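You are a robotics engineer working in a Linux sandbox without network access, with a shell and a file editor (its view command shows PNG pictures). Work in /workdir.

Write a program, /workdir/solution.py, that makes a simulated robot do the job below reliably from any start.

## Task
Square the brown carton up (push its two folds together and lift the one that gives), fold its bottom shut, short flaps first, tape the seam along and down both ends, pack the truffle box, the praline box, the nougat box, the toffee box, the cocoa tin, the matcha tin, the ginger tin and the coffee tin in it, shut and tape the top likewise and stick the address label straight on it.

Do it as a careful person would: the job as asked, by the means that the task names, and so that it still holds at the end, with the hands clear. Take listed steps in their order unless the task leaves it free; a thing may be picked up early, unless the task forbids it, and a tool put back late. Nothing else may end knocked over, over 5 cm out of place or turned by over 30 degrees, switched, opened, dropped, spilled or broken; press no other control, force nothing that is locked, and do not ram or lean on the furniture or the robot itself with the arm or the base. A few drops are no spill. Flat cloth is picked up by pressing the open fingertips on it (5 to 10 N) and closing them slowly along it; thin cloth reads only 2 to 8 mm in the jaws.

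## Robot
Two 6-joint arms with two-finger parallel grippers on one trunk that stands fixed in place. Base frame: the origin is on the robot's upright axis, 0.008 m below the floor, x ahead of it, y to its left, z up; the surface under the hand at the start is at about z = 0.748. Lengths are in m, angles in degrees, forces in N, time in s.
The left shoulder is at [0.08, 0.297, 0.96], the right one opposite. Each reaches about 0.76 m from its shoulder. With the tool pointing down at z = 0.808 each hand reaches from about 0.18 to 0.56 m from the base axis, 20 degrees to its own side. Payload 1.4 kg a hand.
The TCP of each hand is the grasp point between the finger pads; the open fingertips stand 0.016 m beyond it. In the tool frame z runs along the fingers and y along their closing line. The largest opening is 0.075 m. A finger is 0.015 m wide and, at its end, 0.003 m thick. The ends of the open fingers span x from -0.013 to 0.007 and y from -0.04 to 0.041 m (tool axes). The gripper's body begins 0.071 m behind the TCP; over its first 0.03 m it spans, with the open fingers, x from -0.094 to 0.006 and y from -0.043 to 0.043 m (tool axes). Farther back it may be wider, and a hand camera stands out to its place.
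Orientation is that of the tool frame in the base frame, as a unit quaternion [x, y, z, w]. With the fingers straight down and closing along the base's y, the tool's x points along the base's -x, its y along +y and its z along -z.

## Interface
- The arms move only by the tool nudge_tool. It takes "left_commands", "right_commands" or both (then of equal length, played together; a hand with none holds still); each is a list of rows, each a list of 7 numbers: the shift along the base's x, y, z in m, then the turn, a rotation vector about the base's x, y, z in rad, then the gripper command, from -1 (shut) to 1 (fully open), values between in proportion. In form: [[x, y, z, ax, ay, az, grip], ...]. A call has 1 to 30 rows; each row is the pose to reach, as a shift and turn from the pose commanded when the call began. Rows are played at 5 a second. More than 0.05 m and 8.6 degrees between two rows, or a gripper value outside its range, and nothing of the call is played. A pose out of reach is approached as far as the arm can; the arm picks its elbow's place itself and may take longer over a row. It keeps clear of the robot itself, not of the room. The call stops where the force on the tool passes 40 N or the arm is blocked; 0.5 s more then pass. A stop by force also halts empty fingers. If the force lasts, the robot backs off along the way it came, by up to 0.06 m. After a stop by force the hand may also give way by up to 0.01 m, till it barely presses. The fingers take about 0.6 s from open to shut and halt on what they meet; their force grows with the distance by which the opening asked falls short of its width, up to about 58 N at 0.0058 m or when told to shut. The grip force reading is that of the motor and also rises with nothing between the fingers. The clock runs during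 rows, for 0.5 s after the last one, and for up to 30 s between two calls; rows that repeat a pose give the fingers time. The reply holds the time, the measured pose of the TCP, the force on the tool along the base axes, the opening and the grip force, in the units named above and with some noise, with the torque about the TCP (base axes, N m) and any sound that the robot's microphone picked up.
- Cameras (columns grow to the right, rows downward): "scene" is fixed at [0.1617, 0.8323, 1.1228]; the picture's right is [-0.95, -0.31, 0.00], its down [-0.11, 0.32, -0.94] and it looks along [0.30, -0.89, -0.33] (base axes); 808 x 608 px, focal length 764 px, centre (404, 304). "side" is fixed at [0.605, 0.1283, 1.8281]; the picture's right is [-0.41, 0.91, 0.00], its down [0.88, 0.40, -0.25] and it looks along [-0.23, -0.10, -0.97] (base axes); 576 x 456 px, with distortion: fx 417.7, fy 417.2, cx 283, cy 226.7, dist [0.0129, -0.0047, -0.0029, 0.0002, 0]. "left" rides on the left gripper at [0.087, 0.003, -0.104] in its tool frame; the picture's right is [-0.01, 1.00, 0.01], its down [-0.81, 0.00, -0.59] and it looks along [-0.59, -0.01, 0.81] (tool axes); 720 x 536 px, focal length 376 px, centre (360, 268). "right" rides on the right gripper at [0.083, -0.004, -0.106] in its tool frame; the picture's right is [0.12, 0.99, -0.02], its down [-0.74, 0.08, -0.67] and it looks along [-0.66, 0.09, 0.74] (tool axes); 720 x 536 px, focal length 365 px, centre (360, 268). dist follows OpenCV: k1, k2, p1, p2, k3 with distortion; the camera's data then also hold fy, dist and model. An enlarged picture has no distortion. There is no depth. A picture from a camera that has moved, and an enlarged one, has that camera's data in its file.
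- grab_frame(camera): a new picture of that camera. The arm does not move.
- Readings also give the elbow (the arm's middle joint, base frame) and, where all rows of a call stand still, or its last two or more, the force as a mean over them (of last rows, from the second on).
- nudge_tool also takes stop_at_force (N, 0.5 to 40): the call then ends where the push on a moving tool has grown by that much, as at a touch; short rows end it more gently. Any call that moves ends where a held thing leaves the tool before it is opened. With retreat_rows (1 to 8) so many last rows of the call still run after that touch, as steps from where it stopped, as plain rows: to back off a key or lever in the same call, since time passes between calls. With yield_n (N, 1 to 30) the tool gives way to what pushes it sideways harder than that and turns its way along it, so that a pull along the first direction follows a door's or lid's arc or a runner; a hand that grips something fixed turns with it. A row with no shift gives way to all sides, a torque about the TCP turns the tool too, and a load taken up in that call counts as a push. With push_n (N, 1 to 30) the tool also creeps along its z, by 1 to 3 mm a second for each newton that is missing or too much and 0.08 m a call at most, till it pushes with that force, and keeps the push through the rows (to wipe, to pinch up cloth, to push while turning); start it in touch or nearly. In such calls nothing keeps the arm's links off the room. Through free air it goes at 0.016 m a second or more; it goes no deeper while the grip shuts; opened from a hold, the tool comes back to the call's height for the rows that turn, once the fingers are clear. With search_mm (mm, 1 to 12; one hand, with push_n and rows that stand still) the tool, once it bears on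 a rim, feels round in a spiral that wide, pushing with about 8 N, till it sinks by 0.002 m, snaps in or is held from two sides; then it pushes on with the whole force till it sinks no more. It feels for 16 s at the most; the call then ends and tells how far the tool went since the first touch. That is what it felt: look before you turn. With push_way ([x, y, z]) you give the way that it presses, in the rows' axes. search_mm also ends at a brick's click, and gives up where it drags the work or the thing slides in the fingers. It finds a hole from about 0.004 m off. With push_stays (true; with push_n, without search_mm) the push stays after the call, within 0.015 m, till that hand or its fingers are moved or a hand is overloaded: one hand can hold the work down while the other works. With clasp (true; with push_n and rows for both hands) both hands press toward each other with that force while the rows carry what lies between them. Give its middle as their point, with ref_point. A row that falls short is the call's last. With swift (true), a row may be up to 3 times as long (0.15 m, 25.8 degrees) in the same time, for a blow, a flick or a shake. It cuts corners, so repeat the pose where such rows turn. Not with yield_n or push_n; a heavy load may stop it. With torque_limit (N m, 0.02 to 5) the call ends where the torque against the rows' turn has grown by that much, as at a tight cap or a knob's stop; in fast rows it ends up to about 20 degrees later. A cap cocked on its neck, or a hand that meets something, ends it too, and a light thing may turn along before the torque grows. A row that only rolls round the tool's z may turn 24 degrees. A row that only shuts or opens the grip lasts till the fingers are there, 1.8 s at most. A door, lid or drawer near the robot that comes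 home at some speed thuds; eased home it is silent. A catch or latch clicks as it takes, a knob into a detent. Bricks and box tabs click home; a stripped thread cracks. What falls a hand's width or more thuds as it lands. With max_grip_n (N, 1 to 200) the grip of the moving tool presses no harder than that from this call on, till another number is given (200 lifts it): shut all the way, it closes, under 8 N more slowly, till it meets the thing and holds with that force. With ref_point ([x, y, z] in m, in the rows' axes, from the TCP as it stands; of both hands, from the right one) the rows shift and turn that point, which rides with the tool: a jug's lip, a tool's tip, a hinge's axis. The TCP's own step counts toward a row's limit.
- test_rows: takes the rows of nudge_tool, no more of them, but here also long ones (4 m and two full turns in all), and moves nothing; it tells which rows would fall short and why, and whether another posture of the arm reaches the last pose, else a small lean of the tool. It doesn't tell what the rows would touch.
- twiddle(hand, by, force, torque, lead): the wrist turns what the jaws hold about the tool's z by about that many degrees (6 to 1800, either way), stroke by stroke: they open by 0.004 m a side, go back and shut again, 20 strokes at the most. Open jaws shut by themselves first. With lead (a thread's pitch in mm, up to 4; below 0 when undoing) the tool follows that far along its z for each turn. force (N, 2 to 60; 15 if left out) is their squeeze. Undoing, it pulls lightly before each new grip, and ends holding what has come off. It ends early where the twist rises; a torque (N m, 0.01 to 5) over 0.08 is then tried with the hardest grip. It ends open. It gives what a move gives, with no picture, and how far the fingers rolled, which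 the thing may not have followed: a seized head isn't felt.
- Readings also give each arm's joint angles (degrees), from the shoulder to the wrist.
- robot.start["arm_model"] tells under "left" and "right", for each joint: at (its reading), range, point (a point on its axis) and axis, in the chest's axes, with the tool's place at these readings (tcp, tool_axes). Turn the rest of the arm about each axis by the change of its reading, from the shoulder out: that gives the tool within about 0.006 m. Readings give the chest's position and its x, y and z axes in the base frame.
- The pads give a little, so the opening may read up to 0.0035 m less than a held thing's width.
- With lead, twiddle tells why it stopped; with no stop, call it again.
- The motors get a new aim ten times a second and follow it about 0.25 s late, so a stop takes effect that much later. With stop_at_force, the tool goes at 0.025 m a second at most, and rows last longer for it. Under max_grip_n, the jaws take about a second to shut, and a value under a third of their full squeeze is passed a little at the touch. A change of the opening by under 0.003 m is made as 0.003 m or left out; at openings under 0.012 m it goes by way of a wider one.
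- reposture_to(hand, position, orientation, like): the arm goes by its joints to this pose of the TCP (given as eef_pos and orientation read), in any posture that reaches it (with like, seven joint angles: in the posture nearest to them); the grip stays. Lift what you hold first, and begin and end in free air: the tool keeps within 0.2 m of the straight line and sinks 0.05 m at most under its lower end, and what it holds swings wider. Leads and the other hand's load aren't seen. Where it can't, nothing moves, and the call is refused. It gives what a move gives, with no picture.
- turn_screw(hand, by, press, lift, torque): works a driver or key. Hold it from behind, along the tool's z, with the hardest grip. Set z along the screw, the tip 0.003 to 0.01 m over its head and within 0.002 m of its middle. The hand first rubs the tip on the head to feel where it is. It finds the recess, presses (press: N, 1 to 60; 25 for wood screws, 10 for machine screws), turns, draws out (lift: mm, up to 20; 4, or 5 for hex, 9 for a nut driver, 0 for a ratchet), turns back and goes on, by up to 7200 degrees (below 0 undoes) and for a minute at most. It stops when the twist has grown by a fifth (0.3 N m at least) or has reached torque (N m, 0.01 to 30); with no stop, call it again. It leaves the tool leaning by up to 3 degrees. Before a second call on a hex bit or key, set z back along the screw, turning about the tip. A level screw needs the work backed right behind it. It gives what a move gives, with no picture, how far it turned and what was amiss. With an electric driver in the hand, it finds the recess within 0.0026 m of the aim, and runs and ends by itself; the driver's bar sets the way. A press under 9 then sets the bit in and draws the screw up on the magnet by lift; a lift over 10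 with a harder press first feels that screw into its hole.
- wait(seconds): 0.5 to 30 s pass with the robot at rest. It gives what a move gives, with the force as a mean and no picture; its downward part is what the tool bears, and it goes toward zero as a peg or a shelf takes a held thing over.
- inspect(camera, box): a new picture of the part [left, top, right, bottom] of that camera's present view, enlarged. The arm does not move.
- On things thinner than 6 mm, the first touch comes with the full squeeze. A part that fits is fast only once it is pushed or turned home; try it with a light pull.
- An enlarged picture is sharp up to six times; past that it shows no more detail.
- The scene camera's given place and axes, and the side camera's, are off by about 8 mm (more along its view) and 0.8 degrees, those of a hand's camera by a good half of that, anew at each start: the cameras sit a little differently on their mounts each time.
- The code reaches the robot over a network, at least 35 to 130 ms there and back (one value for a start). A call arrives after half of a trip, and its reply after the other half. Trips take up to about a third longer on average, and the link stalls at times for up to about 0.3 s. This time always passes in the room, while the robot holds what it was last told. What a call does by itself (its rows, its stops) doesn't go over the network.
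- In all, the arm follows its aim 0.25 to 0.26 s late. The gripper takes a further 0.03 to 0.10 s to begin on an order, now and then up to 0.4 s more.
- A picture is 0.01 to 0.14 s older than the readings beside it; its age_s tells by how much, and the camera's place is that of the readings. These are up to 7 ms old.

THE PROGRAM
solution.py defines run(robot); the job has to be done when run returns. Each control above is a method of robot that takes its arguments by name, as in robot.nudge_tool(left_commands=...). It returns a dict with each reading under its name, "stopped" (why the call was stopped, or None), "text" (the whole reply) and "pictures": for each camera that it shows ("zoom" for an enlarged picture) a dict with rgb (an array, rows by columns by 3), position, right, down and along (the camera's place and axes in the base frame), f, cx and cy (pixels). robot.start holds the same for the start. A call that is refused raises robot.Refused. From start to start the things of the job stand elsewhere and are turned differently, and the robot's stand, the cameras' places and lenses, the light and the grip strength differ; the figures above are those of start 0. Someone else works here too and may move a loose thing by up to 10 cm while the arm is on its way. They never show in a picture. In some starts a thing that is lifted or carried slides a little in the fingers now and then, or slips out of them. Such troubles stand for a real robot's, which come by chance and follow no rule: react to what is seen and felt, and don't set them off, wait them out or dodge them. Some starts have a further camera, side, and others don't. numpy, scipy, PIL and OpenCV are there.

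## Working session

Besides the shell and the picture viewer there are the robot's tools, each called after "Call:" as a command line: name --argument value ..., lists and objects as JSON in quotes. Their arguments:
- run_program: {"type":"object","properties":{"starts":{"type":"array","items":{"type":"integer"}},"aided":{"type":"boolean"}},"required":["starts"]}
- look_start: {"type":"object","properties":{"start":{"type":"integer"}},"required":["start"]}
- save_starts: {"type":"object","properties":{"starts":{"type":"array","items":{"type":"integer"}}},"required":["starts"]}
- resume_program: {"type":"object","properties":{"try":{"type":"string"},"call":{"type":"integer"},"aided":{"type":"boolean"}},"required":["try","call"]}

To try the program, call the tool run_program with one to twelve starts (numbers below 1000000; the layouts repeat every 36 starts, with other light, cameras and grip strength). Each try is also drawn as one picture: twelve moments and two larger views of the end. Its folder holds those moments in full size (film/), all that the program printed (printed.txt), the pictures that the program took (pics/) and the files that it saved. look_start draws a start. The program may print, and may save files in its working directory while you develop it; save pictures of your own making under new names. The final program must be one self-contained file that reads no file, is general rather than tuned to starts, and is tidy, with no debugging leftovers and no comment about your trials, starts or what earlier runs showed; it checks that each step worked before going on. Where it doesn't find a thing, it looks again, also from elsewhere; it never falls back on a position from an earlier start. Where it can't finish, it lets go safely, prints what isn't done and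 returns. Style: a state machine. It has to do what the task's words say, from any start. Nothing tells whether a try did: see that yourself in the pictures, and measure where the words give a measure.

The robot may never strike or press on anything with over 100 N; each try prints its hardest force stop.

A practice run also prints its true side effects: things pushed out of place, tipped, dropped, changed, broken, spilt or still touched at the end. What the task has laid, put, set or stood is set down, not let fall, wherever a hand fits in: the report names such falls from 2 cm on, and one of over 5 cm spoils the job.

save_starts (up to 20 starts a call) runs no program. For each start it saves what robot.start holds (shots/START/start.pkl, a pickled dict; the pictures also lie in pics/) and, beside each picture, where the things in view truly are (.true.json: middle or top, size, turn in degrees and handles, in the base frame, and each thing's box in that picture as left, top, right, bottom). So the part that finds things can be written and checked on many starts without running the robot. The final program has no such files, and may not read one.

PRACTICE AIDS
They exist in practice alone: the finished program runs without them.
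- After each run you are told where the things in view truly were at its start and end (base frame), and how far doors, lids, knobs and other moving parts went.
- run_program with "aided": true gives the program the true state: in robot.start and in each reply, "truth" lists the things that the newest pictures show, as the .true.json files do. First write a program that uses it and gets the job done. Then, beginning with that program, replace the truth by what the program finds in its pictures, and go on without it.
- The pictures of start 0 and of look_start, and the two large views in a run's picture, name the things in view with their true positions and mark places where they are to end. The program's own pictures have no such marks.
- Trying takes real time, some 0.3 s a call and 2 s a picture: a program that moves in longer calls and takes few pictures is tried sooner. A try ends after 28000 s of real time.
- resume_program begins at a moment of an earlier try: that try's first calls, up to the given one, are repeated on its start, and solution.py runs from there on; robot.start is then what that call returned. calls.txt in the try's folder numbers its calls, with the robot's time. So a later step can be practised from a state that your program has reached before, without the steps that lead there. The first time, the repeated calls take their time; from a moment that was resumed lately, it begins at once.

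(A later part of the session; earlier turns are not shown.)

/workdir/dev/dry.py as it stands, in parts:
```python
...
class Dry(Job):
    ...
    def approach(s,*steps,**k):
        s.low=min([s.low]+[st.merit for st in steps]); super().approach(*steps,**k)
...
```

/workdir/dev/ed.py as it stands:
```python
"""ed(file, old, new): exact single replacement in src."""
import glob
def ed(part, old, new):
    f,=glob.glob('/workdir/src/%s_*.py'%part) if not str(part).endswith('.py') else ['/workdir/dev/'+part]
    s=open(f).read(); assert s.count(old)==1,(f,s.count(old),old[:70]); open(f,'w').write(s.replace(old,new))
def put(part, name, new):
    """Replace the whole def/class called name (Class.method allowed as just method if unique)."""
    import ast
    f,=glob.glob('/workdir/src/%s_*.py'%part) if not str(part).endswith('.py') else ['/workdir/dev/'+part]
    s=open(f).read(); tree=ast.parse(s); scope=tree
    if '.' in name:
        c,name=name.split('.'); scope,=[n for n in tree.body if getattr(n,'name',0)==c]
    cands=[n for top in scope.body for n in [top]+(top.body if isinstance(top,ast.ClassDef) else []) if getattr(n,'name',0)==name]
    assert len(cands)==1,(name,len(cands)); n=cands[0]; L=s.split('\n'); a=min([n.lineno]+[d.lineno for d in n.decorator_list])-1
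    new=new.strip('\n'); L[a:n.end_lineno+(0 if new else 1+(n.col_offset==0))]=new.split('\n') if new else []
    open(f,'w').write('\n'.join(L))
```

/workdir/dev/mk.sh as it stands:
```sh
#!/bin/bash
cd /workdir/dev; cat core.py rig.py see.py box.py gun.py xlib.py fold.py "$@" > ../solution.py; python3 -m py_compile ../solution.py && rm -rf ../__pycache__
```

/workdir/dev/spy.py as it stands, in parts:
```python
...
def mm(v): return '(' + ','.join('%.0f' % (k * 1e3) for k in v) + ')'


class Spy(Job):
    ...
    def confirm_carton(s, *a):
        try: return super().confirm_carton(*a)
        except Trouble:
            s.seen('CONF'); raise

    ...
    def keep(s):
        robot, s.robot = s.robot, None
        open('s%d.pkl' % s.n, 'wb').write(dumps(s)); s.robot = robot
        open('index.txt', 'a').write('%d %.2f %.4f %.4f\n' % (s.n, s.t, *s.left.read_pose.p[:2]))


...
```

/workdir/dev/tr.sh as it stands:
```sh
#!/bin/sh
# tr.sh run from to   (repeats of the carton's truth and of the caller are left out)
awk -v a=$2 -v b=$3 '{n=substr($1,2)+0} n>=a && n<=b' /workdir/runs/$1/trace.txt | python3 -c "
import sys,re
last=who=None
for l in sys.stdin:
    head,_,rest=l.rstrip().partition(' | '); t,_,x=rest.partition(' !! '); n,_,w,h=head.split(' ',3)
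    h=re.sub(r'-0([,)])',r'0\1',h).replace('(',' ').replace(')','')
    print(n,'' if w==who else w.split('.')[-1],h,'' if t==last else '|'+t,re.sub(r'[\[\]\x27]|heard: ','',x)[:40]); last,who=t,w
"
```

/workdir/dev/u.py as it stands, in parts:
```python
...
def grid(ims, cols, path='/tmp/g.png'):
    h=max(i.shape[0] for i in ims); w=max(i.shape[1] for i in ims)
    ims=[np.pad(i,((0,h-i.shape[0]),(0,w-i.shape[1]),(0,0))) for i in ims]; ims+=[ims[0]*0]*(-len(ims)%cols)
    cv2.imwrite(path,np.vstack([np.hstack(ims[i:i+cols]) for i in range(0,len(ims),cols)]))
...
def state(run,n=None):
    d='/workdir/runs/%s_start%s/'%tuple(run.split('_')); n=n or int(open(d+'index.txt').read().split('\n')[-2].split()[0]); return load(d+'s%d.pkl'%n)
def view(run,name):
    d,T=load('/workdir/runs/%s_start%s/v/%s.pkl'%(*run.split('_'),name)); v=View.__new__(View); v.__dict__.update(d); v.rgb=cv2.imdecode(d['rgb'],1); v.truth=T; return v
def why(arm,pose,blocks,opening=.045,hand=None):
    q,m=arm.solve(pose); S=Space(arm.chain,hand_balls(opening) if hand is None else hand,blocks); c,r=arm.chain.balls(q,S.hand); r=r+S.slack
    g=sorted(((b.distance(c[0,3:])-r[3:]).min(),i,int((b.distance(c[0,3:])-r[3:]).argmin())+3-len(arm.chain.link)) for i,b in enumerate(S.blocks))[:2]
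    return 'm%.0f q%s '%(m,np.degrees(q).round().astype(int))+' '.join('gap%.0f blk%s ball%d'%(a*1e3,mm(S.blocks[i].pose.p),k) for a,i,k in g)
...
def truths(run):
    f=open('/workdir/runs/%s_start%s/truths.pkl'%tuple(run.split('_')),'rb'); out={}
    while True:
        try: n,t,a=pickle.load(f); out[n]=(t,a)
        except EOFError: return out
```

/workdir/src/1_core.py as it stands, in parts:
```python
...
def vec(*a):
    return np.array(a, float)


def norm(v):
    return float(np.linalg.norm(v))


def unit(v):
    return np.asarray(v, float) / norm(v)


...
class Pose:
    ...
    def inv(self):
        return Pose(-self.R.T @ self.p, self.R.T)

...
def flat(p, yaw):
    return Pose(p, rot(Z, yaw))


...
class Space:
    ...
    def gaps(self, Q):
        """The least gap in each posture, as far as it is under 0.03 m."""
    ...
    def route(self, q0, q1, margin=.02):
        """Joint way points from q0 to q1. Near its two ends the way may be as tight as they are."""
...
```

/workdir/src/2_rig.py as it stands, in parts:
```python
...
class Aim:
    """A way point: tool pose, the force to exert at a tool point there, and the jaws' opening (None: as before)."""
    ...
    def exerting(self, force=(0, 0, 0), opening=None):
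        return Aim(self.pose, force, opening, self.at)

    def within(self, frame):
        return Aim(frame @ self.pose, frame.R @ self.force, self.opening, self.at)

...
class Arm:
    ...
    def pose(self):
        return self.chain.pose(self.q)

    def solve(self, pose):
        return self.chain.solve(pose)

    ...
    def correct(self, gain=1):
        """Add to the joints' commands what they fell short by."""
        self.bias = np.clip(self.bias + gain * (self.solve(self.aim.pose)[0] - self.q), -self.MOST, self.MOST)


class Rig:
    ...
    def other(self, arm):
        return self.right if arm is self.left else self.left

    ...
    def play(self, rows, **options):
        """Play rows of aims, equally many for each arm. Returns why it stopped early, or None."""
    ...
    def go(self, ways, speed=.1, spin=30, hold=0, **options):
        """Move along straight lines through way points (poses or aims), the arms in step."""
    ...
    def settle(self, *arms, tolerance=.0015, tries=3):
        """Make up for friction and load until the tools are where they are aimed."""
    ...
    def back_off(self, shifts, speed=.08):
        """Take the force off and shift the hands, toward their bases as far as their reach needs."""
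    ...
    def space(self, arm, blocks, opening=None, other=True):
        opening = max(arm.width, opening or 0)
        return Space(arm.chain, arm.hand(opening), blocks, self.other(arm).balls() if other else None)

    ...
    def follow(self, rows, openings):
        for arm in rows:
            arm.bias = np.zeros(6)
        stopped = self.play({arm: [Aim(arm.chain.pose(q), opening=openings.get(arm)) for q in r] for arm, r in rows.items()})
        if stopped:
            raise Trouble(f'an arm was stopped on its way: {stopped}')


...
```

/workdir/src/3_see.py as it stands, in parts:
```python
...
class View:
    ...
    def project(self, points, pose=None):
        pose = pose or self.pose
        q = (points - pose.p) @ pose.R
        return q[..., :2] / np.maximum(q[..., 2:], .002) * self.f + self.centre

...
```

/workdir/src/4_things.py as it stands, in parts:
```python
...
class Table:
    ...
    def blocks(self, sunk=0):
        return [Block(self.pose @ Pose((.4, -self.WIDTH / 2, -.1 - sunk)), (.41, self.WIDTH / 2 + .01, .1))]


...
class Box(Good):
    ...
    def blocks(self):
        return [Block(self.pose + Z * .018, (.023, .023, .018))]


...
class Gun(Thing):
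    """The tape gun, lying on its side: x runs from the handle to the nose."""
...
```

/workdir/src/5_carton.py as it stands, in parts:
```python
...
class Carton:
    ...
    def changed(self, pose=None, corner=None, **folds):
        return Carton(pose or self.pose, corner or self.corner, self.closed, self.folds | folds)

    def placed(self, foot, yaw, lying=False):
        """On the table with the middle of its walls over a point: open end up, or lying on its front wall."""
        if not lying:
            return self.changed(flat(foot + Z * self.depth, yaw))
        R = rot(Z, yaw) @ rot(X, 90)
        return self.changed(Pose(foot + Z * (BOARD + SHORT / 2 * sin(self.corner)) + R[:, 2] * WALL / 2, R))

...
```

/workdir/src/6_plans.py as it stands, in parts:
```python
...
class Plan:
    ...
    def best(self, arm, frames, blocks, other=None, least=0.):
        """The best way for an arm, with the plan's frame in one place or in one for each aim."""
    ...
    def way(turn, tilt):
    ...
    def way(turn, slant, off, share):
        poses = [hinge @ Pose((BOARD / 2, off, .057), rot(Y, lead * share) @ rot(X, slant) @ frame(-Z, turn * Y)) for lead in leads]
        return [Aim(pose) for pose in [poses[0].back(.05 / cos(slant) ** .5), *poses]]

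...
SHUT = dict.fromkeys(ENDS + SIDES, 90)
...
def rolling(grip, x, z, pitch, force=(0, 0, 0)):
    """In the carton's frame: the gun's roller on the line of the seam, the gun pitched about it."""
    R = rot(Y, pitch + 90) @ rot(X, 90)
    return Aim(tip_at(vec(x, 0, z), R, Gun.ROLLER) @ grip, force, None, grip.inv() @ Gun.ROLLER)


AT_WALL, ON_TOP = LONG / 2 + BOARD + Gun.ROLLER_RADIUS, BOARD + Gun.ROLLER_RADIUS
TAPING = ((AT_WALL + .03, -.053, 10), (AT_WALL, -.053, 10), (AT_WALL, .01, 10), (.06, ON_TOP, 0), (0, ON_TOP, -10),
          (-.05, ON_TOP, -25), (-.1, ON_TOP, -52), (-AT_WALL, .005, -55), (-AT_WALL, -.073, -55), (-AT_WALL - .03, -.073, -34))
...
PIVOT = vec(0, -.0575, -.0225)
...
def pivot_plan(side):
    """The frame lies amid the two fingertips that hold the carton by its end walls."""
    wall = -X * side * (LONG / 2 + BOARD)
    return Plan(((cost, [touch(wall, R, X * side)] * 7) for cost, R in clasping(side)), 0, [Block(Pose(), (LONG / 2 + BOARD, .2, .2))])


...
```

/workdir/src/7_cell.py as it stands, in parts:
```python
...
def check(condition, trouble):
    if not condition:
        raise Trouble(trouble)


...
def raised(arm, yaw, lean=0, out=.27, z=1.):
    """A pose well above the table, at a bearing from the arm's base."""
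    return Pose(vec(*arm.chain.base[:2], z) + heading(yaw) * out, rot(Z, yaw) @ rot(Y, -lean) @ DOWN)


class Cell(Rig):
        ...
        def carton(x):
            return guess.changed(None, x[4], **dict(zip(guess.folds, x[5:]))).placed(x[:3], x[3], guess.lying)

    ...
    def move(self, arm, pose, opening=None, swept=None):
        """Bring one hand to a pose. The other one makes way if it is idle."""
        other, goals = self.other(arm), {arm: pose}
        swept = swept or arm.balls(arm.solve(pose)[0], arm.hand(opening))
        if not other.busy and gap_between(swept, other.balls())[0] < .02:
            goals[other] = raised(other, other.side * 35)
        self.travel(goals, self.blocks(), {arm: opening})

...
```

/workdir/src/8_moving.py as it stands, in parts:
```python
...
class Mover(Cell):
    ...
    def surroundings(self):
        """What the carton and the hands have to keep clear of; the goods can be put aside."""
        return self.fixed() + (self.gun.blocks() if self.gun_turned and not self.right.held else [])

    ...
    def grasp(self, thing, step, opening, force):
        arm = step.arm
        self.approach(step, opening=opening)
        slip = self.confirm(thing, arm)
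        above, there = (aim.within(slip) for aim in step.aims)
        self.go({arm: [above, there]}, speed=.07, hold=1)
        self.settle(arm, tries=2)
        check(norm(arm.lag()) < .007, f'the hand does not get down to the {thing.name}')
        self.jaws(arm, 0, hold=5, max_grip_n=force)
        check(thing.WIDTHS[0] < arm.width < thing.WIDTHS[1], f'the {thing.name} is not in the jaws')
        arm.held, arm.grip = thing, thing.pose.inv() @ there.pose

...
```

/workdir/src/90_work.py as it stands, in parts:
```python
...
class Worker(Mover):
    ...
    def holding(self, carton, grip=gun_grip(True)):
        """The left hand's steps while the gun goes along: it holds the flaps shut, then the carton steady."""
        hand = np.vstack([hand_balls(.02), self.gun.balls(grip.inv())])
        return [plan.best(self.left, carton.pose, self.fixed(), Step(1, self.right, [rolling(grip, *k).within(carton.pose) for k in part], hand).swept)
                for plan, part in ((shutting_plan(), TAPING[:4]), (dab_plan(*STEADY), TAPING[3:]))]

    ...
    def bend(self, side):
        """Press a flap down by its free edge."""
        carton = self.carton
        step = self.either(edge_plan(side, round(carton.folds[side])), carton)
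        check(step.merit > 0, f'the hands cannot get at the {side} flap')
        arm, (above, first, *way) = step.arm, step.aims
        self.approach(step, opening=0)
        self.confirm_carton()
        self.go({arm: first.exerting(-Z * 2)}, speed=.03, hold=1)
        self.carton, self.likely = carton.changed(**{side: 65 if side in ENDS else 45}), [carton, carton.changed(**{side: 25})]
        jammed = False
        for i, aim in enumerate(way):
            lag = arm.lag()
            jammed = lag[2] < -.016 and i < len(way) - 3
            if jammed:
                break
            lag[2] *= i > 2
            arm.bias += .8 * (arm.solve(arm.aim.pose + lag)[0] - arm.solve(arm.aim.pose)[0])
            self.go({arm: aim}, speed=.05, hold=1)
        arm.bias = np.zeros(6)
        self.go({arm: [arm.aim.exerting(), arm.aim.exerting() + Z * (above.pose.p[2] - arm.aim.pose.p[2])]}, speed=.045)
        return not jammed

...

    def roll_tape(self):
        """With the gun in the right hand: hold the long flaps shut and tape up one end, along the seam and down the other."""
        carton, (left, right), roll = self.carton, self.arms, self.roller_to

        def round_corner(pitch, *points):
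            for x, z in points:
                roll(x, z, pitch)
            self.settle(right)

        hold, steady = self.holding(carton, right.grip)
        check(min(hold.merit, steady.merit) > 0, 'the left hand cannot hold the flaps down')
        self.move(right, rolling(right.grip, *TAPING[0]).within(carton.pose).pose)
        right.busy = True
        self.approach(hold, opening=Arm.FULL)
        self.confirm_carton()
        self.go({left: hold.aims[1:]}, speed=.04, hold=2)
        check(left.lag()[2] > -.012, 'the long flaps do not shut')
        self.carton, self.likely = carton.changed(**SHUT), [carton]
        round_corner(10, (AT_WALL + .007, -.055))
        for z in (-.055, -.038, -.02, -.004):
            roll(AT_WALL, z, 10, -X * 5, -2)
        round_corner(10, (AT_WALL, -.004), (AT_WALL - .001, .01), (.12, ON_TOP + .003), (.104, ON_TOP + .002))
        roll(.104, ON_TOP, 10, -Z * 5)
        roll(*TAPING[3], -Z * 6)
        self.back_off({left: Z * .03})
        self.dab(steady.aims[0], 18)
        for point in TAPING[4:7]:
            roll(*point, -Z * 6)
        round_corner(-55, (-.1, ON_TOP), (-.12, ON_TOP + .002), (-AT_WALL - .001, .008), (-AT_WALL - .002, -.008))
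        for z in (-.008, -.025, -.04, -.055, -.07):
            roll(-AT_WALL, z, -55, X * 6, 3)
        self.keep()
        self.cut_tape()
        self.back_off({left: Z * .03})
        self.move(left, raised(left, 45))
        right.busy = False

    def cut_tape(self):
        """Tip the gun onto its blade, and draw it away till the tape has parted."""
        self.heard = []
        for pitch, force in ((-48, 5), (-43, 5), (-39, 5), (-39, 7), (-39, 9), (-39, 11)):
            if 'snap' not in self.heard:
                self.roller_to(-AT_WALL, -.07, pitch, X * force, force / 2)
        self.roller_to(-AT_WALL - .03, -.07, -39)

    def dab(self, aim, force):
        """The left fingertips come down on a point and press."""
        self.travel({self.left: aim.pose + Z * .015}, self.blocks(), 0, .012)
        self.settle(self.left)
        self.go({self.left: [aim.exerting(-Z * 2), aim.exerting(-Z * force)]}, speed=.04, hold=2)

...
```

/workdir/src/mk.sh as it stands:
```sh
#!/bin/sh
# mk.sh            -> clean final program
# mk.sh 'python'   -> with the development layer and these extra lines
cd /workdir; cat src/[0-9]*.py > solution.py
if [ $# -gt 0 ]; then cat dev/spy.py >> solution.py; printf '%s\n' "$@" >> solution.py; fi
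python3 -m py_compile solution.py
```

```bash
cd /workdir/dev; ./tr.sh 065_start1 300 308 | cut -c1-60;  ./q <<'E'
from u import *
job=state('065_1',319); T=truths('065_1'); c=job.carton; R=job.right
for n in (299,304,305,306,307,308,309,310,311,312):
    t,a=T[n]; g=R.chain.pose(a[1][0])@R.grip.inv(); l=c.pose.inv()@g
    k=t['red tape gun']; lc=c.pose.inv()@R.chain.pose(a[1][3])@R.grip.inv() if a[1][3] is not None else l
    print(n,'pitch %.1f'%(np.degrees(np.arctan2(-l.R[2,0],l.R[0,0]))-90),'axis',l.R[:,2].round(3),'roller',mm(l@Gun.ROLLER),'cmd',mm(lc@Gun.ROLLER),mm(g.inv()@(job.G@vec(*k['centre']))),k.get('tilt'),k.get('yaw'), np.degrees(a[1][0]).round(0), np.degrees(a[1][4]).round(1))
print(np.degrees(R.chain.limits).round().T)
job=state('064_1',323); T=truths('064_1'); R=job.right
for n in (302,303,304,305,306): print(n,np.degrees(T[n][1][1][0]).round(0))
print(job.right.grip.p, state('065_1',319).right.grip.p)
E
```

```text
#300 roller_to r 496,-186,196 e 11,-9,4 F 2,-1,5 w22 l 384,-
#301 back_off l 387,-77,209 e 1,0,-5 F -2,2,-3 w50  
#302 travel l 494,-93,208 e 0,2,5 F 5,-4,2 w0 |T(440,-133,13
#303 settle l 493,-96,203 e -1,-1,0 F -3,1,0 w0  
#304 dab l 482,-91,175 e -3,1,-9 F 1,0,17 w0 |T(440,-134,132
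#305 roller_to r 459,-147,196 e 16,-13,4 F 2,0,4 w22 l 482,-
#306  r 414,-109,196 e 7,-10,4 F 0,0,4 w22 l 482,-91,175 e -
#307  r 374,-85,195 e 2,-22,2 F 0,0,4 w22 l 482,-91,175 e -3
#308 roller_to r 374,-79,196 e 2,-16,3 F 0,1,-3 w22 l 482,-9
299 pitch 10.2 axis [ 0.004 -1.    -0.001] roller (102,-0,15) cmd (115,-6,-2) (1,-2,29) 95 107.0 [ -9.  21.  73.  29.  38. -17.] [ 0.1  0.5  0.7  1.7  1.1 -0.7]
304 pitch -2.2 axis [-0.013 -1.    -0.006] roller (74,1,15) cmd (74,1,15) (-0,-2,28) 96 23.0 [ -0.   4.  93.  19.  50. -20.] [ 0.1  0.5  0.7  1.7  1.1 -0.7]
305 pitch -13.1 axis [-0.028 -1.    -0.009] roller (21,2,16) cmd (-2,-23,-13) (0,-1,28) 96 -24.0 [ 16. -11. 109.  13.  69. -21.] [ 0.1  0.5  0.7  1.7  1.1 -0.7]
306 pitch -26.9 axis [-0.021 -1.     0.001] roller (-38,-2,16) cmd (-49,-27,-15) (1,-2,27) 95 -36.0 [ 41. -20. 119.   9.  97. -26.] [ 0.1  0.5  0.7  1.7  1.1 -0.7]
307 pitch -55.6 axis [-0.025 -0.999  0.038] roller (-83,-14,14) cmd (-102,-10,-5) (2,-2,27) 91 -42.0 [ 75.  -9. 128. -10. 137. -43.] [ 0.1  0.5  0.7  1.7  1.1 -0.7]
308 pitch -57.5 axis [-0.024 -0.999  0.024] roller (-87,-10,15) cmd (-89,-4,30) (1,-3,27) 91 -41.0 [ 77.  -7. 129. -13. 139. -45.] [ 0.1  0.5  0.7  1.7  1.1 -0.7]
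309 pitch -57.7 axis [-0.014 -1.     0.028] roller (-106,-10,16) cmd (-108,-5,32) (1,-4,26) 91 -41.0 [ 80.  -5. 126. -12. 142. -44.] [ 0.1  0.5  0.7  1.7  1.1 -0.7]
310 pitch -58.9 axis [-0.032 -0.999  0.023] roller (-113,-14,16) cmd (-119,-5,22) (1,-4,26) 91 -42.0 [ 82.  -3. 126. -13. 145. -44.] [ 0.1  0.5  0.7  1.7  1.1 -0.7]
311 pitch -59.7 axis [-0.037 -0.999  0.002] roller (-112,-11,14) cmd (-120,-5,6) (2,-3,27) 92 -42.0 [ 82.  -2. 127. -17. 146. -46.] [ 0.1  0.5  0.7  1.7  1.1 -0.7]
312 pitch -59.7 axis [-0.035 -0.999  0.   ] roller (-112,-8,13) cmd (-141,5,-19) (1,-2,28) 92 -42.0 [ 82.  -1. 127. -18. 146. -46.] [ 0.   1.5  1.4  0.7 -2.1  3.9]
[[-148.  -88.    2.  -88.    2. -118.]
 [ 173.  118.  175.   88.  178.  118.]]
302 [ 42. -20. 119.   9.  97. -24.]
303 [ 76. -10. 128. -11. 136. -40.]
304 [ 78.  -8. 128. -15. 139. -43.]
305 [ 81.  -5. 127. -14. 142. -42.]
306 [ 82.  -3. 127. -15. 143. -41.]
[-0.045 -0.018  0.026] [-0.045 -0.017  0.026]
```

```bash
cd /workdir/dev; ./q <<'E'
from ed import *
put(2,'Arm.correct','''    def correct(self, shift=None):
        """Add to the joints' commands what they fell short by, or what shifts the tool by so much."""
        q = self.solve(self.aim.pose)[0]
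        self.bias = np.clip(self.bias + (q - self.q if shift is None else self.solve(self.aim.pose + shift)[0] - q), -self.MOST, self.MOST)
''')
put(2,'Rig.settle','''    def settle(self, *arms, tolerance=.0015, tries=4):
        """Make up for friction and load until the tools are where they are aimed."""
        for attempt in range(tries):
            late = [arm for arm in arms if norm(arm.lag()) > tolerance + attempt * .0008]
            if not late:
                return
            for arm in late:
                arm.correct()
            self.play({arm: [arm.aim] * 2 for arm in late})
''')
ed(90,"            arm.bias += .8 * (arm.solve(arm.aim.pose + lag)[0] - arm.solve(arm.aim.pose)[0])\n","            arm.correct(.8 * lag)\n")
ed(8,'''        self.settle(arm, tries=2)
        check(norm''','''        self.settle(arm, tolerance=.002, tries=3)
        check(norm''')
put(90,'Worker.roller_to','''    def press_roller(self, x, z, pitch, force):
        """Roll the gun to a point of the seam, pressing. The left hand pushes back against it."""
        carton, (left, right) = self.carton, self.arms
        aim = rolling(right.grip, x, z, pitch, force).within(carton.pose)
        backing = left.aim.exerting(Z * left.aim.force[2] - aim.force * (.5, .5, 0))
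        stopped = self.go({right: aim, left: backing}, speed=.04, hold=1)
        lag = right.lag()
        astray = lag - unit(aim.force) * (lag @ unit(aim.force))
        check(not stopped and norm(astray) < .022 and norm(lag) < .03, 'the roller left its course')
        right.correct(astray * .5)

    def float_roller(self, pitch, *points):
        """Lead the roller through points close to the carton."""
        arm = self.right
        aims = [rolling(arm.grip, x, z, pitch).within(self.carton.pose) for x, z in points]
        self.go({arm: aims, self.left: self.left.aim.exerting(Z * self.left.aim.force[2])}, speed=.04, hold=1)
        for _ in range(4):
            if norm(arm.lag()) < .003:
                return
            arm.correct(arm.lag())
            self.play({arm: [arm.aim] * 2})
        check(norm(arm.lag()) < .008, 'the roller does not get round the edge')
''')
put(90,'Worker.roll_tape','''    def roll_tape(self):
        """With the gun in the right hand: hold the long flaps shut and tape up one end, along the seam and down the other."""
        carton, (left, right), wide, high = self.carton, self.arms, AT_WALL + .005, ON_TOP + .004
        hold, steady = self.holding(carton, right.grip)
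        check(min(hold.merit, steady.merit) > 0, 'the left hand cannot hold the flaps down')
        self.move(right, rolling(right.grip, *TAPING[0]).within(carton.pose).pose)
        right.busy = True
        self.approach(hold, opening=Arm.FULL)
        self.confirm_carton()
        self.go({left: hold.aims[1:]}, speed=.04, hold=2)
        check(left.lag()[2] > -.012, 'the long flaps do not shut')
        self.carton, self.likely = carton.changed(**SHUT), [carton]
        self.float_roller(10, (wide, -.058))
        for z in (-.058, -.042, -.025, -.008):
            self.press_roller(AT_WALL, z, 10, -X * 5.5)
        self.float_roller(10, (wide, -.008), (wide, .01), (.122, high), (.104, high))
        for point in ((.104, ON_TOP, 10), TAPING[3]):
            self.press_roller(*point, -Z * 6)
        self.back_off({left: Z * .03})
        self.dab(steady.aims[0], 18)
        for point in (*TAPING[4:6], (-.08, ON_TOP, -42), TAPING[6]):
            self.press_roller(*point, -Z * 6)
        self.float_roller(-55, (-.1, high), (-.122, high), (-wide, .012))
        self.float_roller(-55, (-wide, -.01))
        for z in (-.01, -.026, -.042, -.058, -.072):
            self.press_roller(-AT_WALL, z, -55, X * 6)
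        self.keep()
        self.cut_tape()
        self.back_off({left: Z * .03})
        self.move(left, raised(left, 45))
        right.busy = False
''')
put(90,'Worker.cut_tape','''    def cut_tape(self):
        """Tip the gun onto its blade, and draw it away till the tape has parted."""
        self.heard = []
        for pitch, force in ((-48, 5), (-43, 5), (-39, 5), (-39, 7), (-39, 9), (-39, 11)):
            if 'snap' not in self.heard:
                self.press_roller(-AT_WALL, -.072, pitch, X * force)
        self.float_roller(-39, (-AT_WALL - .03, -.072))
''')
E
cd /workdir; src/mk.sh "def UNTIL(job): return True" "RESUME=269" "def HOOK(job): job.failures.clear(); job.state='tape'"
```

```text
(no output)
```

Call:
resume_program --try "064_start1" --call 269 --aided true

```text
start 1: the program ran to its end; ended at 457 s after 53 calls; force stops 0; side effects: order gun is still touched; picture: runs/066_start1/film.png
truly, at the start (base frame, m): brown carton middle [0.449, 0.033, 0.741], turned -77.0 degrees; truffle box middle [0.644, 0.073, 0.757], turned 122.0 degrees; brown carton inside top [0.406, 0.023, 0.823], turned -77.0 degrees; praline box middle [0.416, 0.324, 0.757], turned 47.0 degrees; nougat box middle [0.547, 0.418, 0.757], turned -84.0 degrees; toffee box middle [0.671, 0.206, 0.757], turned -5.0 degrees; cocoa tin middle [0.755, 0.239, 0.758], turned -164.0 degrees; matcha tin middle [0.541, 0.311, 0.758], turned -94.0 degrees; ginger tin middle [0.357, 0.407, 0.758], turned -153.0 degrees; coffee tin middle [0.512, 0.193, 0.758], turned 143.0 degrees; address label middle [0.443, -0.511, 0.814], turned -115.0 degrees; label feeder middle [0.473, -0.525, 0.777], turned -115.0 degrees; red tape gun middle [0.495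, -0.345, 0.768], turned -4.0 degrees; brown carton right bottom flap middle [0.407, -0.177, 0.744], turned to -0.0 degrees (shut 90.0, open 0.0); brown carton back bottom flap middle [0.395, -0.143, 0.751], turned to 0.0 degrees (shut 90.0, open 0.0); brown carton left wall middle [0.442, 0.067, 0.748], turned to 2.0 degrees (shut 90.0, open 0.0)
truly, at the end (base frame, m): truffle box middle [0.644, 0.073, 0.757], turned 122.0 degrees; brown carton inside top [0.444, -0.138, 0.915], turned -41.0 degrees; praline box middle [0.416, 0.324, 0.757], turned 47.0 degrees; nougat box middle [0.547, 0.418, 0.757], turned -84.0 degrees; toffee box middle [0.671, 0.206, 0.757], turned -5.0 degrees; cocoa tin middle [0.755, 0.239, 0.758], turned -164.0 degrees; matcha tin middle [0.541, 0.311, 0.758], turned -94.0 degrees; ginger tin middle [0.357, 0.407, 0.758], turned -153.0 degrees; coffee tin middle [0.366, 0.509, 0.758], turned 143.0 degrees; address label middle [0.443, -0.511, 0.814], turned -115.0 degrees; red tape gun middle [0.29, 0.008, 0.987], turned -43.0 degrees; brown carton left bottom flap middle [0.388, -0.091, 0.918], turned to 90.0 degrees (shut 90.0, open 0.0); brown carton left wall middle [0.358, -0.063, 0.871], turned to 87.6 degrees (shut 90.0, open 0.0); brown carton back bottom flap middle [0.476, -0.111, 0.921], turned to 90.1 degrees (shut 90.0, open 0.0); brown carton back wall middle [0.502, -0.08, 0.871], turned to 92.4 degrees (shut 90.0, open 0.0); brown carton left top flap middle [0.358, -0.063, 0.783], turned to 0.1 degrees (shut 90.0, open 0.0)
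truly, parts that move: brown carton right bottom flap turns from 90 (shut) to 0 (open) degrees: -0 at the start, -0 to 90.1 on the way, 90 at the end; brown carton back bottom flap turns from 90 (shut) to 0 (open) degrees: 0 at the start, 0 to 90.1 on the way, 90.1 at the end; brown carton left wall turns from 90 (shut) to 0 (open) degrees: 2 at the start, 2 to 87.7 on the way, 87.6 at the end; brown carton front bottom flap turns from 90 (shut) to 0 (open) degrees: 47 at the start, 47 to 90.3 on the way, 90.2 at the end; brown carton left bottom flap turns from 90 (shut) to 0 (open) degrees: 88.7 at the start, 88.7 to 90 on the way, 90 at the end; brown carton back wall turns from 90 (shut) to 0 (open) degrees: 92.3 at the start, 92.3 to 92.4 on the way, 92.4 at the end; brown carton left top flap turns from 90 (shut) to 0 (open) degrees: 0.1 at the start, 0.1 to 0.1 on the way, 0.1 at the end
resumed 064_start1 269.0
  !! 314 cut_tape.press_roller None ['heard: snap']
  #322 see 0.59 (447,-142,130) y-41 UP c89 f90/90/91/90 | T(446,-138,132) y-41 t90 c88 f90/90/90/90
= tape -> lay_gun_down #322 456s cpu1
Not done: packing the goods, folding its top, taping its top, sticking the label on, putting the tape gun back
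```

```bash
cd /workdir/dev; ./tr.sh 066_start1 282 335 | sed -E 's/ w22 l [-0-9,]+ e [-0-9,]+ F [-0-9,]+ w[0-9]+//; s/ c88.*90\/90//'
```

```text
#283 roll_tape l 384,-73,178 e -2,4,-6 F -1,1,12 w49 |T(441,-133,132) y-45 t90/89 
#284 float_roller r 538,-233,122 e 1,-3,0 F 4,0,-3  
#285  r 536,-230,122 e -1,1,0 F 3,-2,-3 w22  
#286 press_roller r 530,-222,122 e -3,4,0 F 6,-6,-2  
#287  r 530,-222,133 e -4,4,-5 F 4,-3,-6   rip
#288  r 530,-222,155 e -3,4,0 F 3,-3,-6  
#289  r 529,-223,176 e -4,4,3 F 1,-4,-6   rip
#290 float_roller r 515,-207,201 e 0,1,1 F 2,-1,-3  
#291 press_roller r 514,-211,194 e -1,-3,-1 F 2,0,4 |T(441,-133,132) y-45 t90  rip
#292  r 489,-181,194 e 4,-4,-1 F 2,-1,3   rip
#293 back_off l 386,-77,214 e 0,0,0 F -3,4,-4 w50  
#294 travel l 492,-93,208 e -1,2,5 F 2,-1,0 w0 |T(440,-134,132) y-45 t90 
#295 settle l 495,-96,203 e 1,-1,0 F -4,2,-2 w0  
#296 dab l 483,-90,175 e -2,2,-9 F 1,0,17 w0  
#297 press_roller r 439,-135,195 e -4,-1,-1 F 2,-1,3   rip
#298  r 404,-99,195 e -3,0,-1 F 3,1,4   rip, rip
#299  r 381,-76,194 e -5,1,-1 F 0,-3,2   rip
#300  r 371,-64,194 e -1,-1,-1 F 0,0,2  
#301 float_roller r 348,-36,190 e 0,2,-2 F 1,-2,-4  
#302  r 348,-37,191 e 0,1,-1 F 1,0,-5 w22  
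#303  r 348,-38,175 e 0,0,4 F 0,-1,-3  
#304  r 347,-37,171 e 0,1,0 F 0,0,-3 w22  
#305 press_roller r 351,-45,173 e 0,-4,3 F -5,6,-4   rip
#306  r 352,-43,158 e 1,-2,4 F -4,5,-3   rip
#307  r 352,-42,140 e 1,-1,2 F -4,4,-3   rip
#308  r 353,-41,123 e 2,0,0 F -5,4,-3  
#309  r 352,-41,107 e 1,1,-1 F -4,5,-2  
#310 press_roller r 351,-42,104 e 0,0,-4 F -3,7,-6  
#311  r 354,-42,114 e 3,0,5 F -5,6,-3 |T(441,-134,132) y-45 t90 
#312  r 356,-36,119 e 5,6,10 F -6,6,0  
#313  r 358,-37,119 e 7,5,11 F -5,8,0  
#314  r 359,-49,116 e 8,-8,8 F -7,7,0 |T(446,-138,132) y-41 t90  snap
#315 float_roller r 326,-18,97 e -4,3,-12 F 0,-4,-6  
#316  r 328,-22,103 e -2,-2,-6 F -1,0,-4 w22  
#317  r 330,-20,108 e 0,0,0 F 0,1,-5 w22  
#318 back_off l 485,-93,216 e 0,-1,2 F -5,2,-1 w0  
#319 travel l 258,488,245 e 1,-1,3 F -2,-2,-2 w0  
#320 travel l 389,71,265 e -1,3,4 F -6,2,-4 w75  
```

```bash
cd /workdir/dev; ./q <<'E'
from u import *
job=state('066_1',322); R=job.right; g=R.pose@R.grip.inv()
def ortho(v,g,z,px=3000):
    x,y=np.meshgrid(np.arange(-.05,.17,1/px),np.arange(.085,-.085,-1/px))
    P=g@np.column_stack([x.ravel(),y.ravel(),np.full(x.size,z)])
    im=cv2.remap(v.rgb[:,:,::-1],v.project(P).reshape(*x.shape,2).astype(np.float32),None,cv2.INTER_LINEAR)
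    f=lambda a,b:(int((a+.05)*px),int((.085-b)*px))
    cv2.circle(im,f(.038,.009),int(.054*px),(0,255,0),1); cv2.circle(im,f(.1422,-.052),int(.0115*px),(0,255,0),1); cv2.circle(im,f(.1315,-.0257),3,(0,0,255),-1)
    return im
grid([ortho(view('066_1','321l'),g,0),ortho(view('066_1','322s'),g,0)],2)
T=truths('066_1'); c=state('064_1',269).carton
for n in range(308,316):
    t,a=T[n]; g=R.chain.pose(a[1][0])@R.grip.inv(); l=c.pose.inv()@g; k=t['red tape gun']
    print(n,'pitch %.1f'%(np.degrees(np.arctan2(-l.R[2,0],l.R[0,0]))-90),'axis',l.R[:,2].round(3),'roller',mm(l@Gun.ROLLER),'blade',mm(l@vec(.1315,-.0257,.029)),'roll',mm(l@vec(.038,.009,.029)),mm(g.inv()@(job.G@vec(*k['centre']))),mm(g.inv()@(job.G@vec(*k['handles'][0]))),k['foot_top_z'][0]-job.table.z+job.G.p[2], (g@Gun.ROLLER)[2]-.0115-job.table.z)
E
```

```text
308 pitch -53.8 axis [-0.016 -0.999 -0.032] roller (-129,1,-58) blade (-122,1,-30) roll (-177,-0,53) (-2,-5,33) (-95,-23,36) 0.1040000000000002 0.111359750451974
309 pitch -53.6 axis [-0.014 -0.999 -0.034] roller (-130,2,-73) blade (-123,2,-46) roll (-177,-0,38) (-2,-4,33) (-95,-23,36) 0.08900000000000019 0.09586846463274967
310 pitch -47.1 axis [-0.015 -1.    -0.023] roller (-130,0,-76) blade (-120,0,-50) roll (-164,-1,39) (-1,-5,33) (-95,-24,35) 0.08500000000000019 0.09271841264837988
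311 pitch -43.3 axis [-0.006 -1.    -0.028] roller (-128,2,-67) blade (-116,3,-41) roll (-155,0,51) (-2,-6,34) (-95,-25,36) 0.0940000000000002 0.1023845400980734
312 pitch -39.5 axis [ 0.    -0.999 -0.05 ] roller (-130,8,-62) blade (-117,8,-37) roll (-150,3,57) (-1,-6,34) (-95,-24,36) 0.0990000000000002 0.10711264868790171
313 pitch -39.6 axis [-0.    -0.998 -0.058] roller (-129,8,-61) blade (-115,8,-36) roll (-148,2,58) (-2,-7,33) (-96,-24,36) 0.0990000000000002 0.107670854268202
314 pitch -41.5 axis [-0.007 -0.999 -0.047] roller (-119,0,-64) blade (-106,-0,-39) roll (-142,-4,54) (-2,-7,34) (-96,-24,36) 0.0970000000000002 0.10463978563848708
315 pitch -37.4 axis [ 0.004 -0.999 -0.034] roller (-165,-1,-84) blade (-150,-1,-59) roll (-179,-4,36) (2,-4,33) (-91,-22,35) 0.07700000000000018 0.08501336752811306
```

View /tmp/g.png

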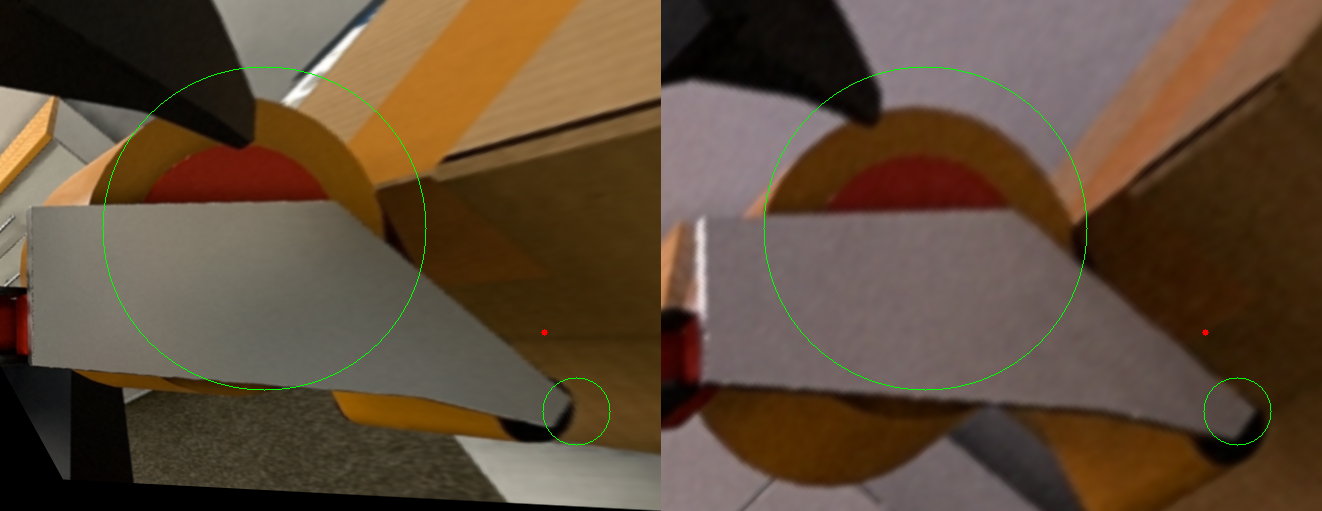

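```bash
cd /workdir/dev; ./q <<'E'
from ed import *
ed(90,"        self.keep()\n","")
ed(90,"((-48, 5), (-43, 5), (-39, 5), (-39, 7), (-39, 9), (-39, 11))","((-47, 5), (-41, 6), (-40, 8), (-39, 10), (-38, 11))")
ed(90,"        self.float_roller(-39, (-AT_WALL - .03, -.072))\n","        self.float_roller(-40, (-AT_WALL - .03, -.072))\n")
E
cd /workdir; src/mk.sh "def UNTIL(job): return job.done>=4 or sum(job.failures.values())>2 or job.n>620" "RESUME=322" "def HOOK(job): job.failures.clear()"
```

```text
(no output)
```

Call:
resume_program --try "066_start1" --call 322 --aided true

```text
start 1: the program ran to its end; ended at 615 s after 100 calls; force stops 0; side effects: none; picture: runs/067_start1/film.png
truly, at the start (base frame, m): brown carton middle [0.449, 0.033, 0.741], turned -77.0 degrees; truffle box middle [0.644, 0.073, 0.757], turned 122.0 degrees; brown carton inside top [0.406, 0.023, 0.823], turned -77.0 degrees; praline box middle [0.416, 0.324, 0.757], turned 47.0 degrees; nougat box middle [0.547, 0.418, 0.757], turned -84.0 degrees; toffee box middle [0.671, 0.206, 0.757], turned -5.0 degrees; cocoa tin middle [0.755, 0.239, 0.758], turned -164.0 degrees; matcha tin middle [0.541, 0.311, 0.758], turned -94.0 degrees; ginger tin middle [0.357, 0.407, 0.758], turned -153.0 degrees; coffee tin middle [0.512, 0.193, 0.758], turned 143.0 degrees; address label middle [0.443, -0.511, 0.814], turned -115.0 degrees; label feeder middle [0.473, -0.525, 0.777], turned -115.0 degrees; red tape gun middle [0.495, -0.345, 0.768], turned -4.0 degrees; brown carton right bottom flap middle [0.407, -0.177, 0.744], turned to -0.0 degrees (shut 90.0, open 0.0); brown carton back bottom flap middle [0.395, -0.143, 0.751], turned to 0.0 degrees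 (shut 90.0, open 0.0); brown carton left wall middle [0.442, 0.067, 0.748], turned to 2.0 degrees (shut 90.0, open 0.0)
truly, at the end (base frame, m): brown carton middle [0.404, -0.2, 0.871], turned -37.0 degrees; truffle box middle [0.47, 0.379, 0.757], turned 105.0 degrees; brown carton inside top [0.453, -0.134, 0.915], turned -37.0 degrees; praline box middle [0.416, 0.324, 0.757], turned 47.0 degrees; nougat box middle [0.547, 0.418, 0.757], turned -84.0 degrees; toffee box middle [0.437, 0.453, 0.757], turned -46.0 degrees; cocoa tin middle [0.346, 0.274, 0.758], turned -118.0 degrees; matcha tin middle [0.541, 0.311, 0.758], turned -94.0 degrees; ginger tin middle [0.357, 0.407, 0.758], turned -153.0 degrees; coffee tin middle [0.366, 0.509, 0.758], turned 143.0 degrees; address label middle [0.443, -0.511, 0.814], turned -115.0 degrees; brown carton front bottom flap middle [0.429, -0.167, 0.921], turned to 90.2 degrees (shut 90.0, open 0.0); brown carton left bottom flap middle [0.394, -0.092, 0.918], turned to 90.0 degrees (shut 90.0, open 0.0); brown carton right bottom flap middle [0.518, -0.181, 0.918], turned to 90.0 degrees (shut 90.0, open 0.0); brown carton back bottom flap middle [0.483, -0.105, 0.921], turned to 90.1 degrees (shut 90.0, open 0.0); brown carton left wall middle [0.362, -0.066, 0.871], turned to 87.6 degrees (shut 90.0, open 0.0)
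truly, parts that move: brown carton right bottom flap turns from 90 (shut) to 0 (open) degrees: -0 at the start, -0 to 90.1 on the way, 90 at the end; brown carton back bottom flap turns from 90 (shut) to 0 (open) degrees: 0 at the start, 0 to 90.1 on the way, 90.1 at the end; brown carton left wall turns from 90 (shut) to 0 (open) degrees: 2 at the start, 2 to 87.7 on the way, 87.6 at the end; brown carton front bottom flap turns from 90 (shut) to 0 (open) degrees: 47 at the start, 47 to 90.3 on the way, 90.2 at the end; brown carton left bottom flap turns from 90 (shut) to 0 (open) degrees: 88.7 at the start, 88.7 to 90 on the way, 90 at the end; brown carton back wall turns from 90 (shut) to 0 (open) degrees: 92.3 at the start, 92.3 to 92.4 on the way, 92.4 at the end; brown carton left top flap turns from 90 (shut) to 0 (open) degrees: 0.1 at the start, 0.1 to 0.1 on the way, 0.1 at the end; brown carton back top flap turns from 90 (shut) to 0 (open) degrees: 0 at the start, 0 to 0 on the way, 0 at the end
resumed 066_start1 322.0
= lay_gun_down -> gather #332 480s cpu1
= gather -> gather #347 504s cpu1
= gather -> gather #359 525s cpu2
= gather -> gather #368 542s cpu2
  #371 cocoa tin off (4,3) 0
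= gather -> gather #381 562s cpu2
= gather -> turn_over #381 562s cpu2
  #385 see 0.68 (447,-137,130) y-41 UP c89 f90/90/92/89 | T(446,-138,132) y-41 t90 c88 f90/90/90/90
  #391 CONF 0.65 (456,-136,130) y-37 UP c88 f90/90/91/89 | T(453,-138,132) y-37 t90 c88 f90/90/90/90
turn_over: the carton has shifted
  #399 see 0.73 (458,-133,130) y-36 UP c88 f90/90/91/88 | T(453,-138,132) y-37 t90 c88 f90/90/90/90
= turn_over -> turn_over #399 593s cpu5
  #403 see 0.68 (457,-134,130) y-37 UP c88 f90/90/91/88 | T(453,-138,132) y-37 t90 c88 f90/90/90/90
turn_over: there is no room to turn the carton over
  #410 see 0.66 (457,-133,130) y-37 UP c88 f90/90/91/88 | T(453,-138,132) y-37 t90 c88 f90/90/90/90
= turn_over -> turn_over #410 603s cpu8
  #414 see 0.64 (456,-135,131) y-37 UP c88 f90/90/91/88 | T(453,-138,132) y-37 t90 c88 f90/90/90/90
turn_over: there is no room to turn the carton over
  #422 see 0.76 (458,-135,130) y-36 UP c88 f90/90/91/88 | T(453,-138,132) y-37 t90 c88 f90/90/90/90
= turn_over -> turn_over #422 614s cpu11
Not done: packing the goods, folding its top, taping its top, sticking the label on, putting the tape gun back
```

```bash
cd /workdir/dev; ./tr.sh 067_start1 386 388; ./q <<'E'
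from u import *
grid([cv2.resize(view('067_1',n).rgb[:,:,::-1],(560,420)) for n in ('389l','390r','391s')],3)
job=state('067_1',381); T=truths('067_1')
c=job.carton
for i,arm in enumerate(job.arms):
    q=T[386][1][i][0]; p=arm.chain.pose(q); l=c.pose.inv()@p
    print(arm.name,why(arm,p,c.blocks(),0),mm(l.p),'z',l.R[:,2].round(2),'x',l.R[:,0].round(2))
    q0=T[382][1][i][0]
    S=job.space(arm,job.blocks(),0,False); way=S.route(q0,q); print(np.degrees(way).round())
    print([round(S.gaps(np.linspace(a,b,30)).min(),3) for a,b in zip(way,way[1:])])
E
grep -n "def hand_balls" -B2 -A22 ../src/1_core.py
```

```text
#387 travel l 305,-81,153 e -1,1,3 F 0,2,0 w0 r 514,-276,151 e 0,1,2 F -3,2,0 w0 |T(453,-138,132) y-37 t90 c88 f90/90/90/90 
#388 settle l 305,-83,152 e -1,-1,2 F 0,0,0 w0 r 514,-277,149 e 0,0,0 F -2,2,1 w0  
left m36 q[ 74  19 139 -48 133 -13] gap13 blk(20,0,620) ball34 gap24 blk(360,-64,829) ball1 (-162,-51,-26) z [ 0.95  0.2  -0.25] x [-0.32  0.4  -0.86]
[[ 26.  24.  68.  73.  64. -29.]
 [ 55.   8. 113.   9. 115. -20.]
 [ 61.   6. 121.  -3. 123. -18.]
 [ 64.   5. 127. -12. 129. -17.]
 [ 65.   5. 127. -13. 130. -16.]
 [ 68.   7. 132. -24. 134. -15.]
 [ 71.   9. 136. -34. 136. -14.]
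 [ 74.  19. 139. -48. 133. -13.]]
[np.float64(0.02), np.float64(0.02), np.float64(0.022), np.float64(0.024), np.float64(0.021), np.float64(0.021), np.float64(0.013)]
right m10 q[-19  54  67  78  36  64] gap2 blk(535,-219,829) ball3 gap10 blk(392,-202,832) ball7 (132,-75,-10) z [-0.49  0.68 -0.55] x [-0.36  0.42  0.83]
[[ 14.  -0.  97.  69.  86. -30.]
 [-12.  40.  74.  74.  51.  41.]
 [-16.  45.  71.  74.  46.  50.]
 [-19.  54.  67.  78.  36.  64.]]
[np.float64(0.006), np.float64(-0.001), np.float64(-0.008)]
115-
116-
117:def hand_balls(opening):
118-    """Balls (x, y, z, radius) that fill the gripper, in tool axes."""
119-    balls = []
120-    for z, xs, out, r in ((.011, (-.008, .002), .002, .005), (0, (-.009, .001), .003, .007),
121-                          (-.018, (-.022, -.002), .005, .010), (-.038, (-.048, -.026, -.005), .008, .013),
122-                          (-.058, (-.082, -.055, -.03, -.007), .011, .014)):
123-        balls += [(x, s * (opening / 2 + out), z, r) for x in xs for s in (1, -1)]
124-    balls += [(x, y, -.086, .023) for x in (-.075, -.044, -.013) for y in (-.024, .024)]
125-    balls += [(-.044, 0, -.125, .04), (-.044, 0, -.166, .042), (.095, 0, -.118, .019)]
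126-    balls += [(x, 0, -.125, .009) for x in (.01, .03, .05, .07)]
127-    return np.array(balls)
128-
129-
130-class Chain:
131-    """One arm: base yaw, three pitch joints, wrist yaw and roll."""
132-    USED = [0, 1, 3, 4, 5, 6]
133-    LEVEL = np.radians([0, 0, 90, 0, 90, 0])
134-
135-    def __init__(self, model, chest):
136-        used = self.USED
137-        self.limits = np.radians(model['range'])[used]
138-        self.zero = np.radians(model['at'])[used]
139-        self.points = chest @ np.array(model['point'])[used]
```

View /tmp/g.png

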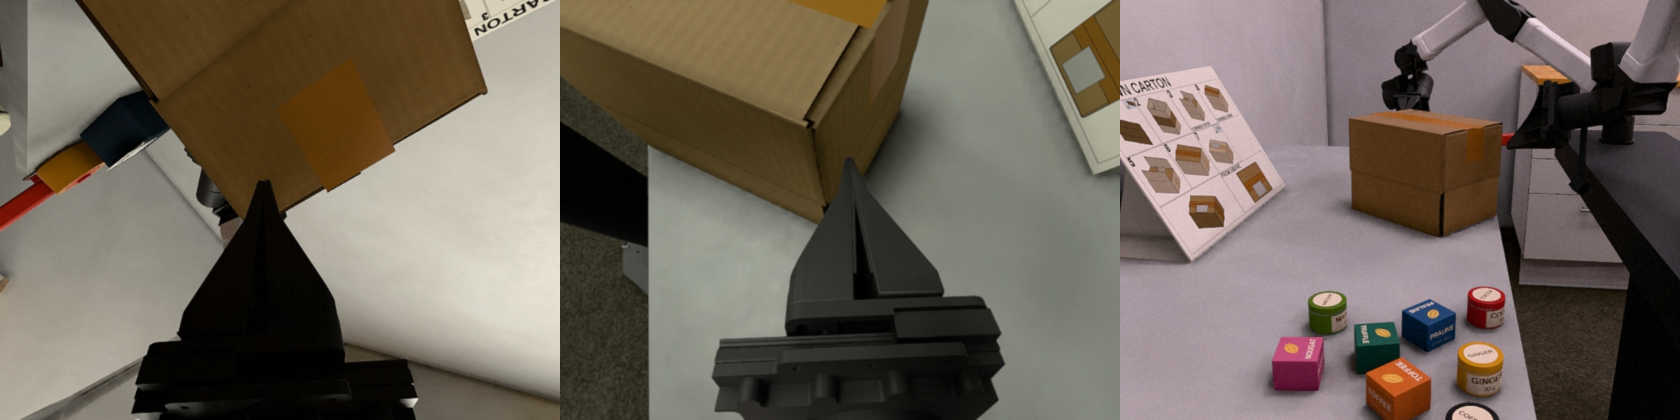

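```bash
cd /workdir/dev; ./q <<'E'
from ed import *
ed(2,'''        opening = max(arm.width, opening or 0)
        return Space''','''        return Space''')
ed(2,'''        for arm in rows:
            arm.bias = np.zeros(6)
        stopped = self.play({arm: [Aim(arm.chain.pose(q), opening=openings.get(arm)) for q in r] for arm, r in rows.items()})
''','''        for arm in rows:
            arm.bias = np.zeros(6)
        pause = 2 * any(openings.get(arm) is not None and openings[arm] < arm.width - .015 for arm in rows)
        stopped = self.play({arm: [Aim(arm.chain.pose(q), opening=openings.get(arm)) for q in [r[0]] * pause + list(r)] for arm, r in rows.items()})
''')
from u import *
job=state('067_1',381); c=job.carton
for yaw in (-70,-55,-47,-39):
    print('yaw',yaw,' x:',*['%7d'%x for x in range(400,501,25)])
    for y in range(-180,-59,40):
        r=[]
        for x in range(400,501,25):
            s=c.placed(vec(x/1e3,y/1e3,job.table.z),yaw)
            r.append('%3d/%3d'%tuple(max(-1,100*pivot_plan(a.side).best(a,flat(s.pose@PIVOT,yaw),job.surroundings()).merit) for a in job.arms))
        print('y',y,'     ',*r)
E
```

```text
yaw -70  x:     400     425     450     475     500
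y -180        99/ 97  99/ 97  99/ 96  99/ 96  99/ 96
y -140        99/ 96  99/ 96  99/ 96  99/ 96  99/ 96
y -100        99/ 98  99/ 98  99/ 98  99/ 98  99/ 96
y -60        99/ 98  99/ 98  99/ 98  99/ 98  99/ 98
yaw -55  x:     400     425     450     475     500
y -180        99/ 82  99/ 82  99/ 82  99/ 82  99/ 82
y -140        99/ 83  99/ 82  99/ 82  99/ 82  99/ 82
y -100        99/ 97  99/ 96  99/ 96  99/ 96  99/ 82
y -60        98/ 96  99/ 96  99/ 96  99/ 96  99/ 96
yaw -47  x:     400     425     450     475     500
y -180        99/ 81  99/ 81  99/ 81  99/ 63  99/ 53
y -140        99/ 82  99/ 82  99/ 82  99/ 82  99/ 81
y -100        98/ 82  99/ 82  99/ 82  99/ 82  99/ 82
y -60        98/ 96  99/ 94  99/ 82  99/ 82  99/ 82
yaw -39  x:     400     425     450     475     500
y -180        99/ 32  99/ 14  99/ -1  99/ -1  99/ -1
y -140        99/ 81  99/ 63  99/ 50  99/ 26  99/ -1
y -100        98/ 82  99/ 82  99/ 81  99/ 79  99/ 58
y -60        98/ 82  99/ 82  99/ 82  99/ 82  99/ 81
```

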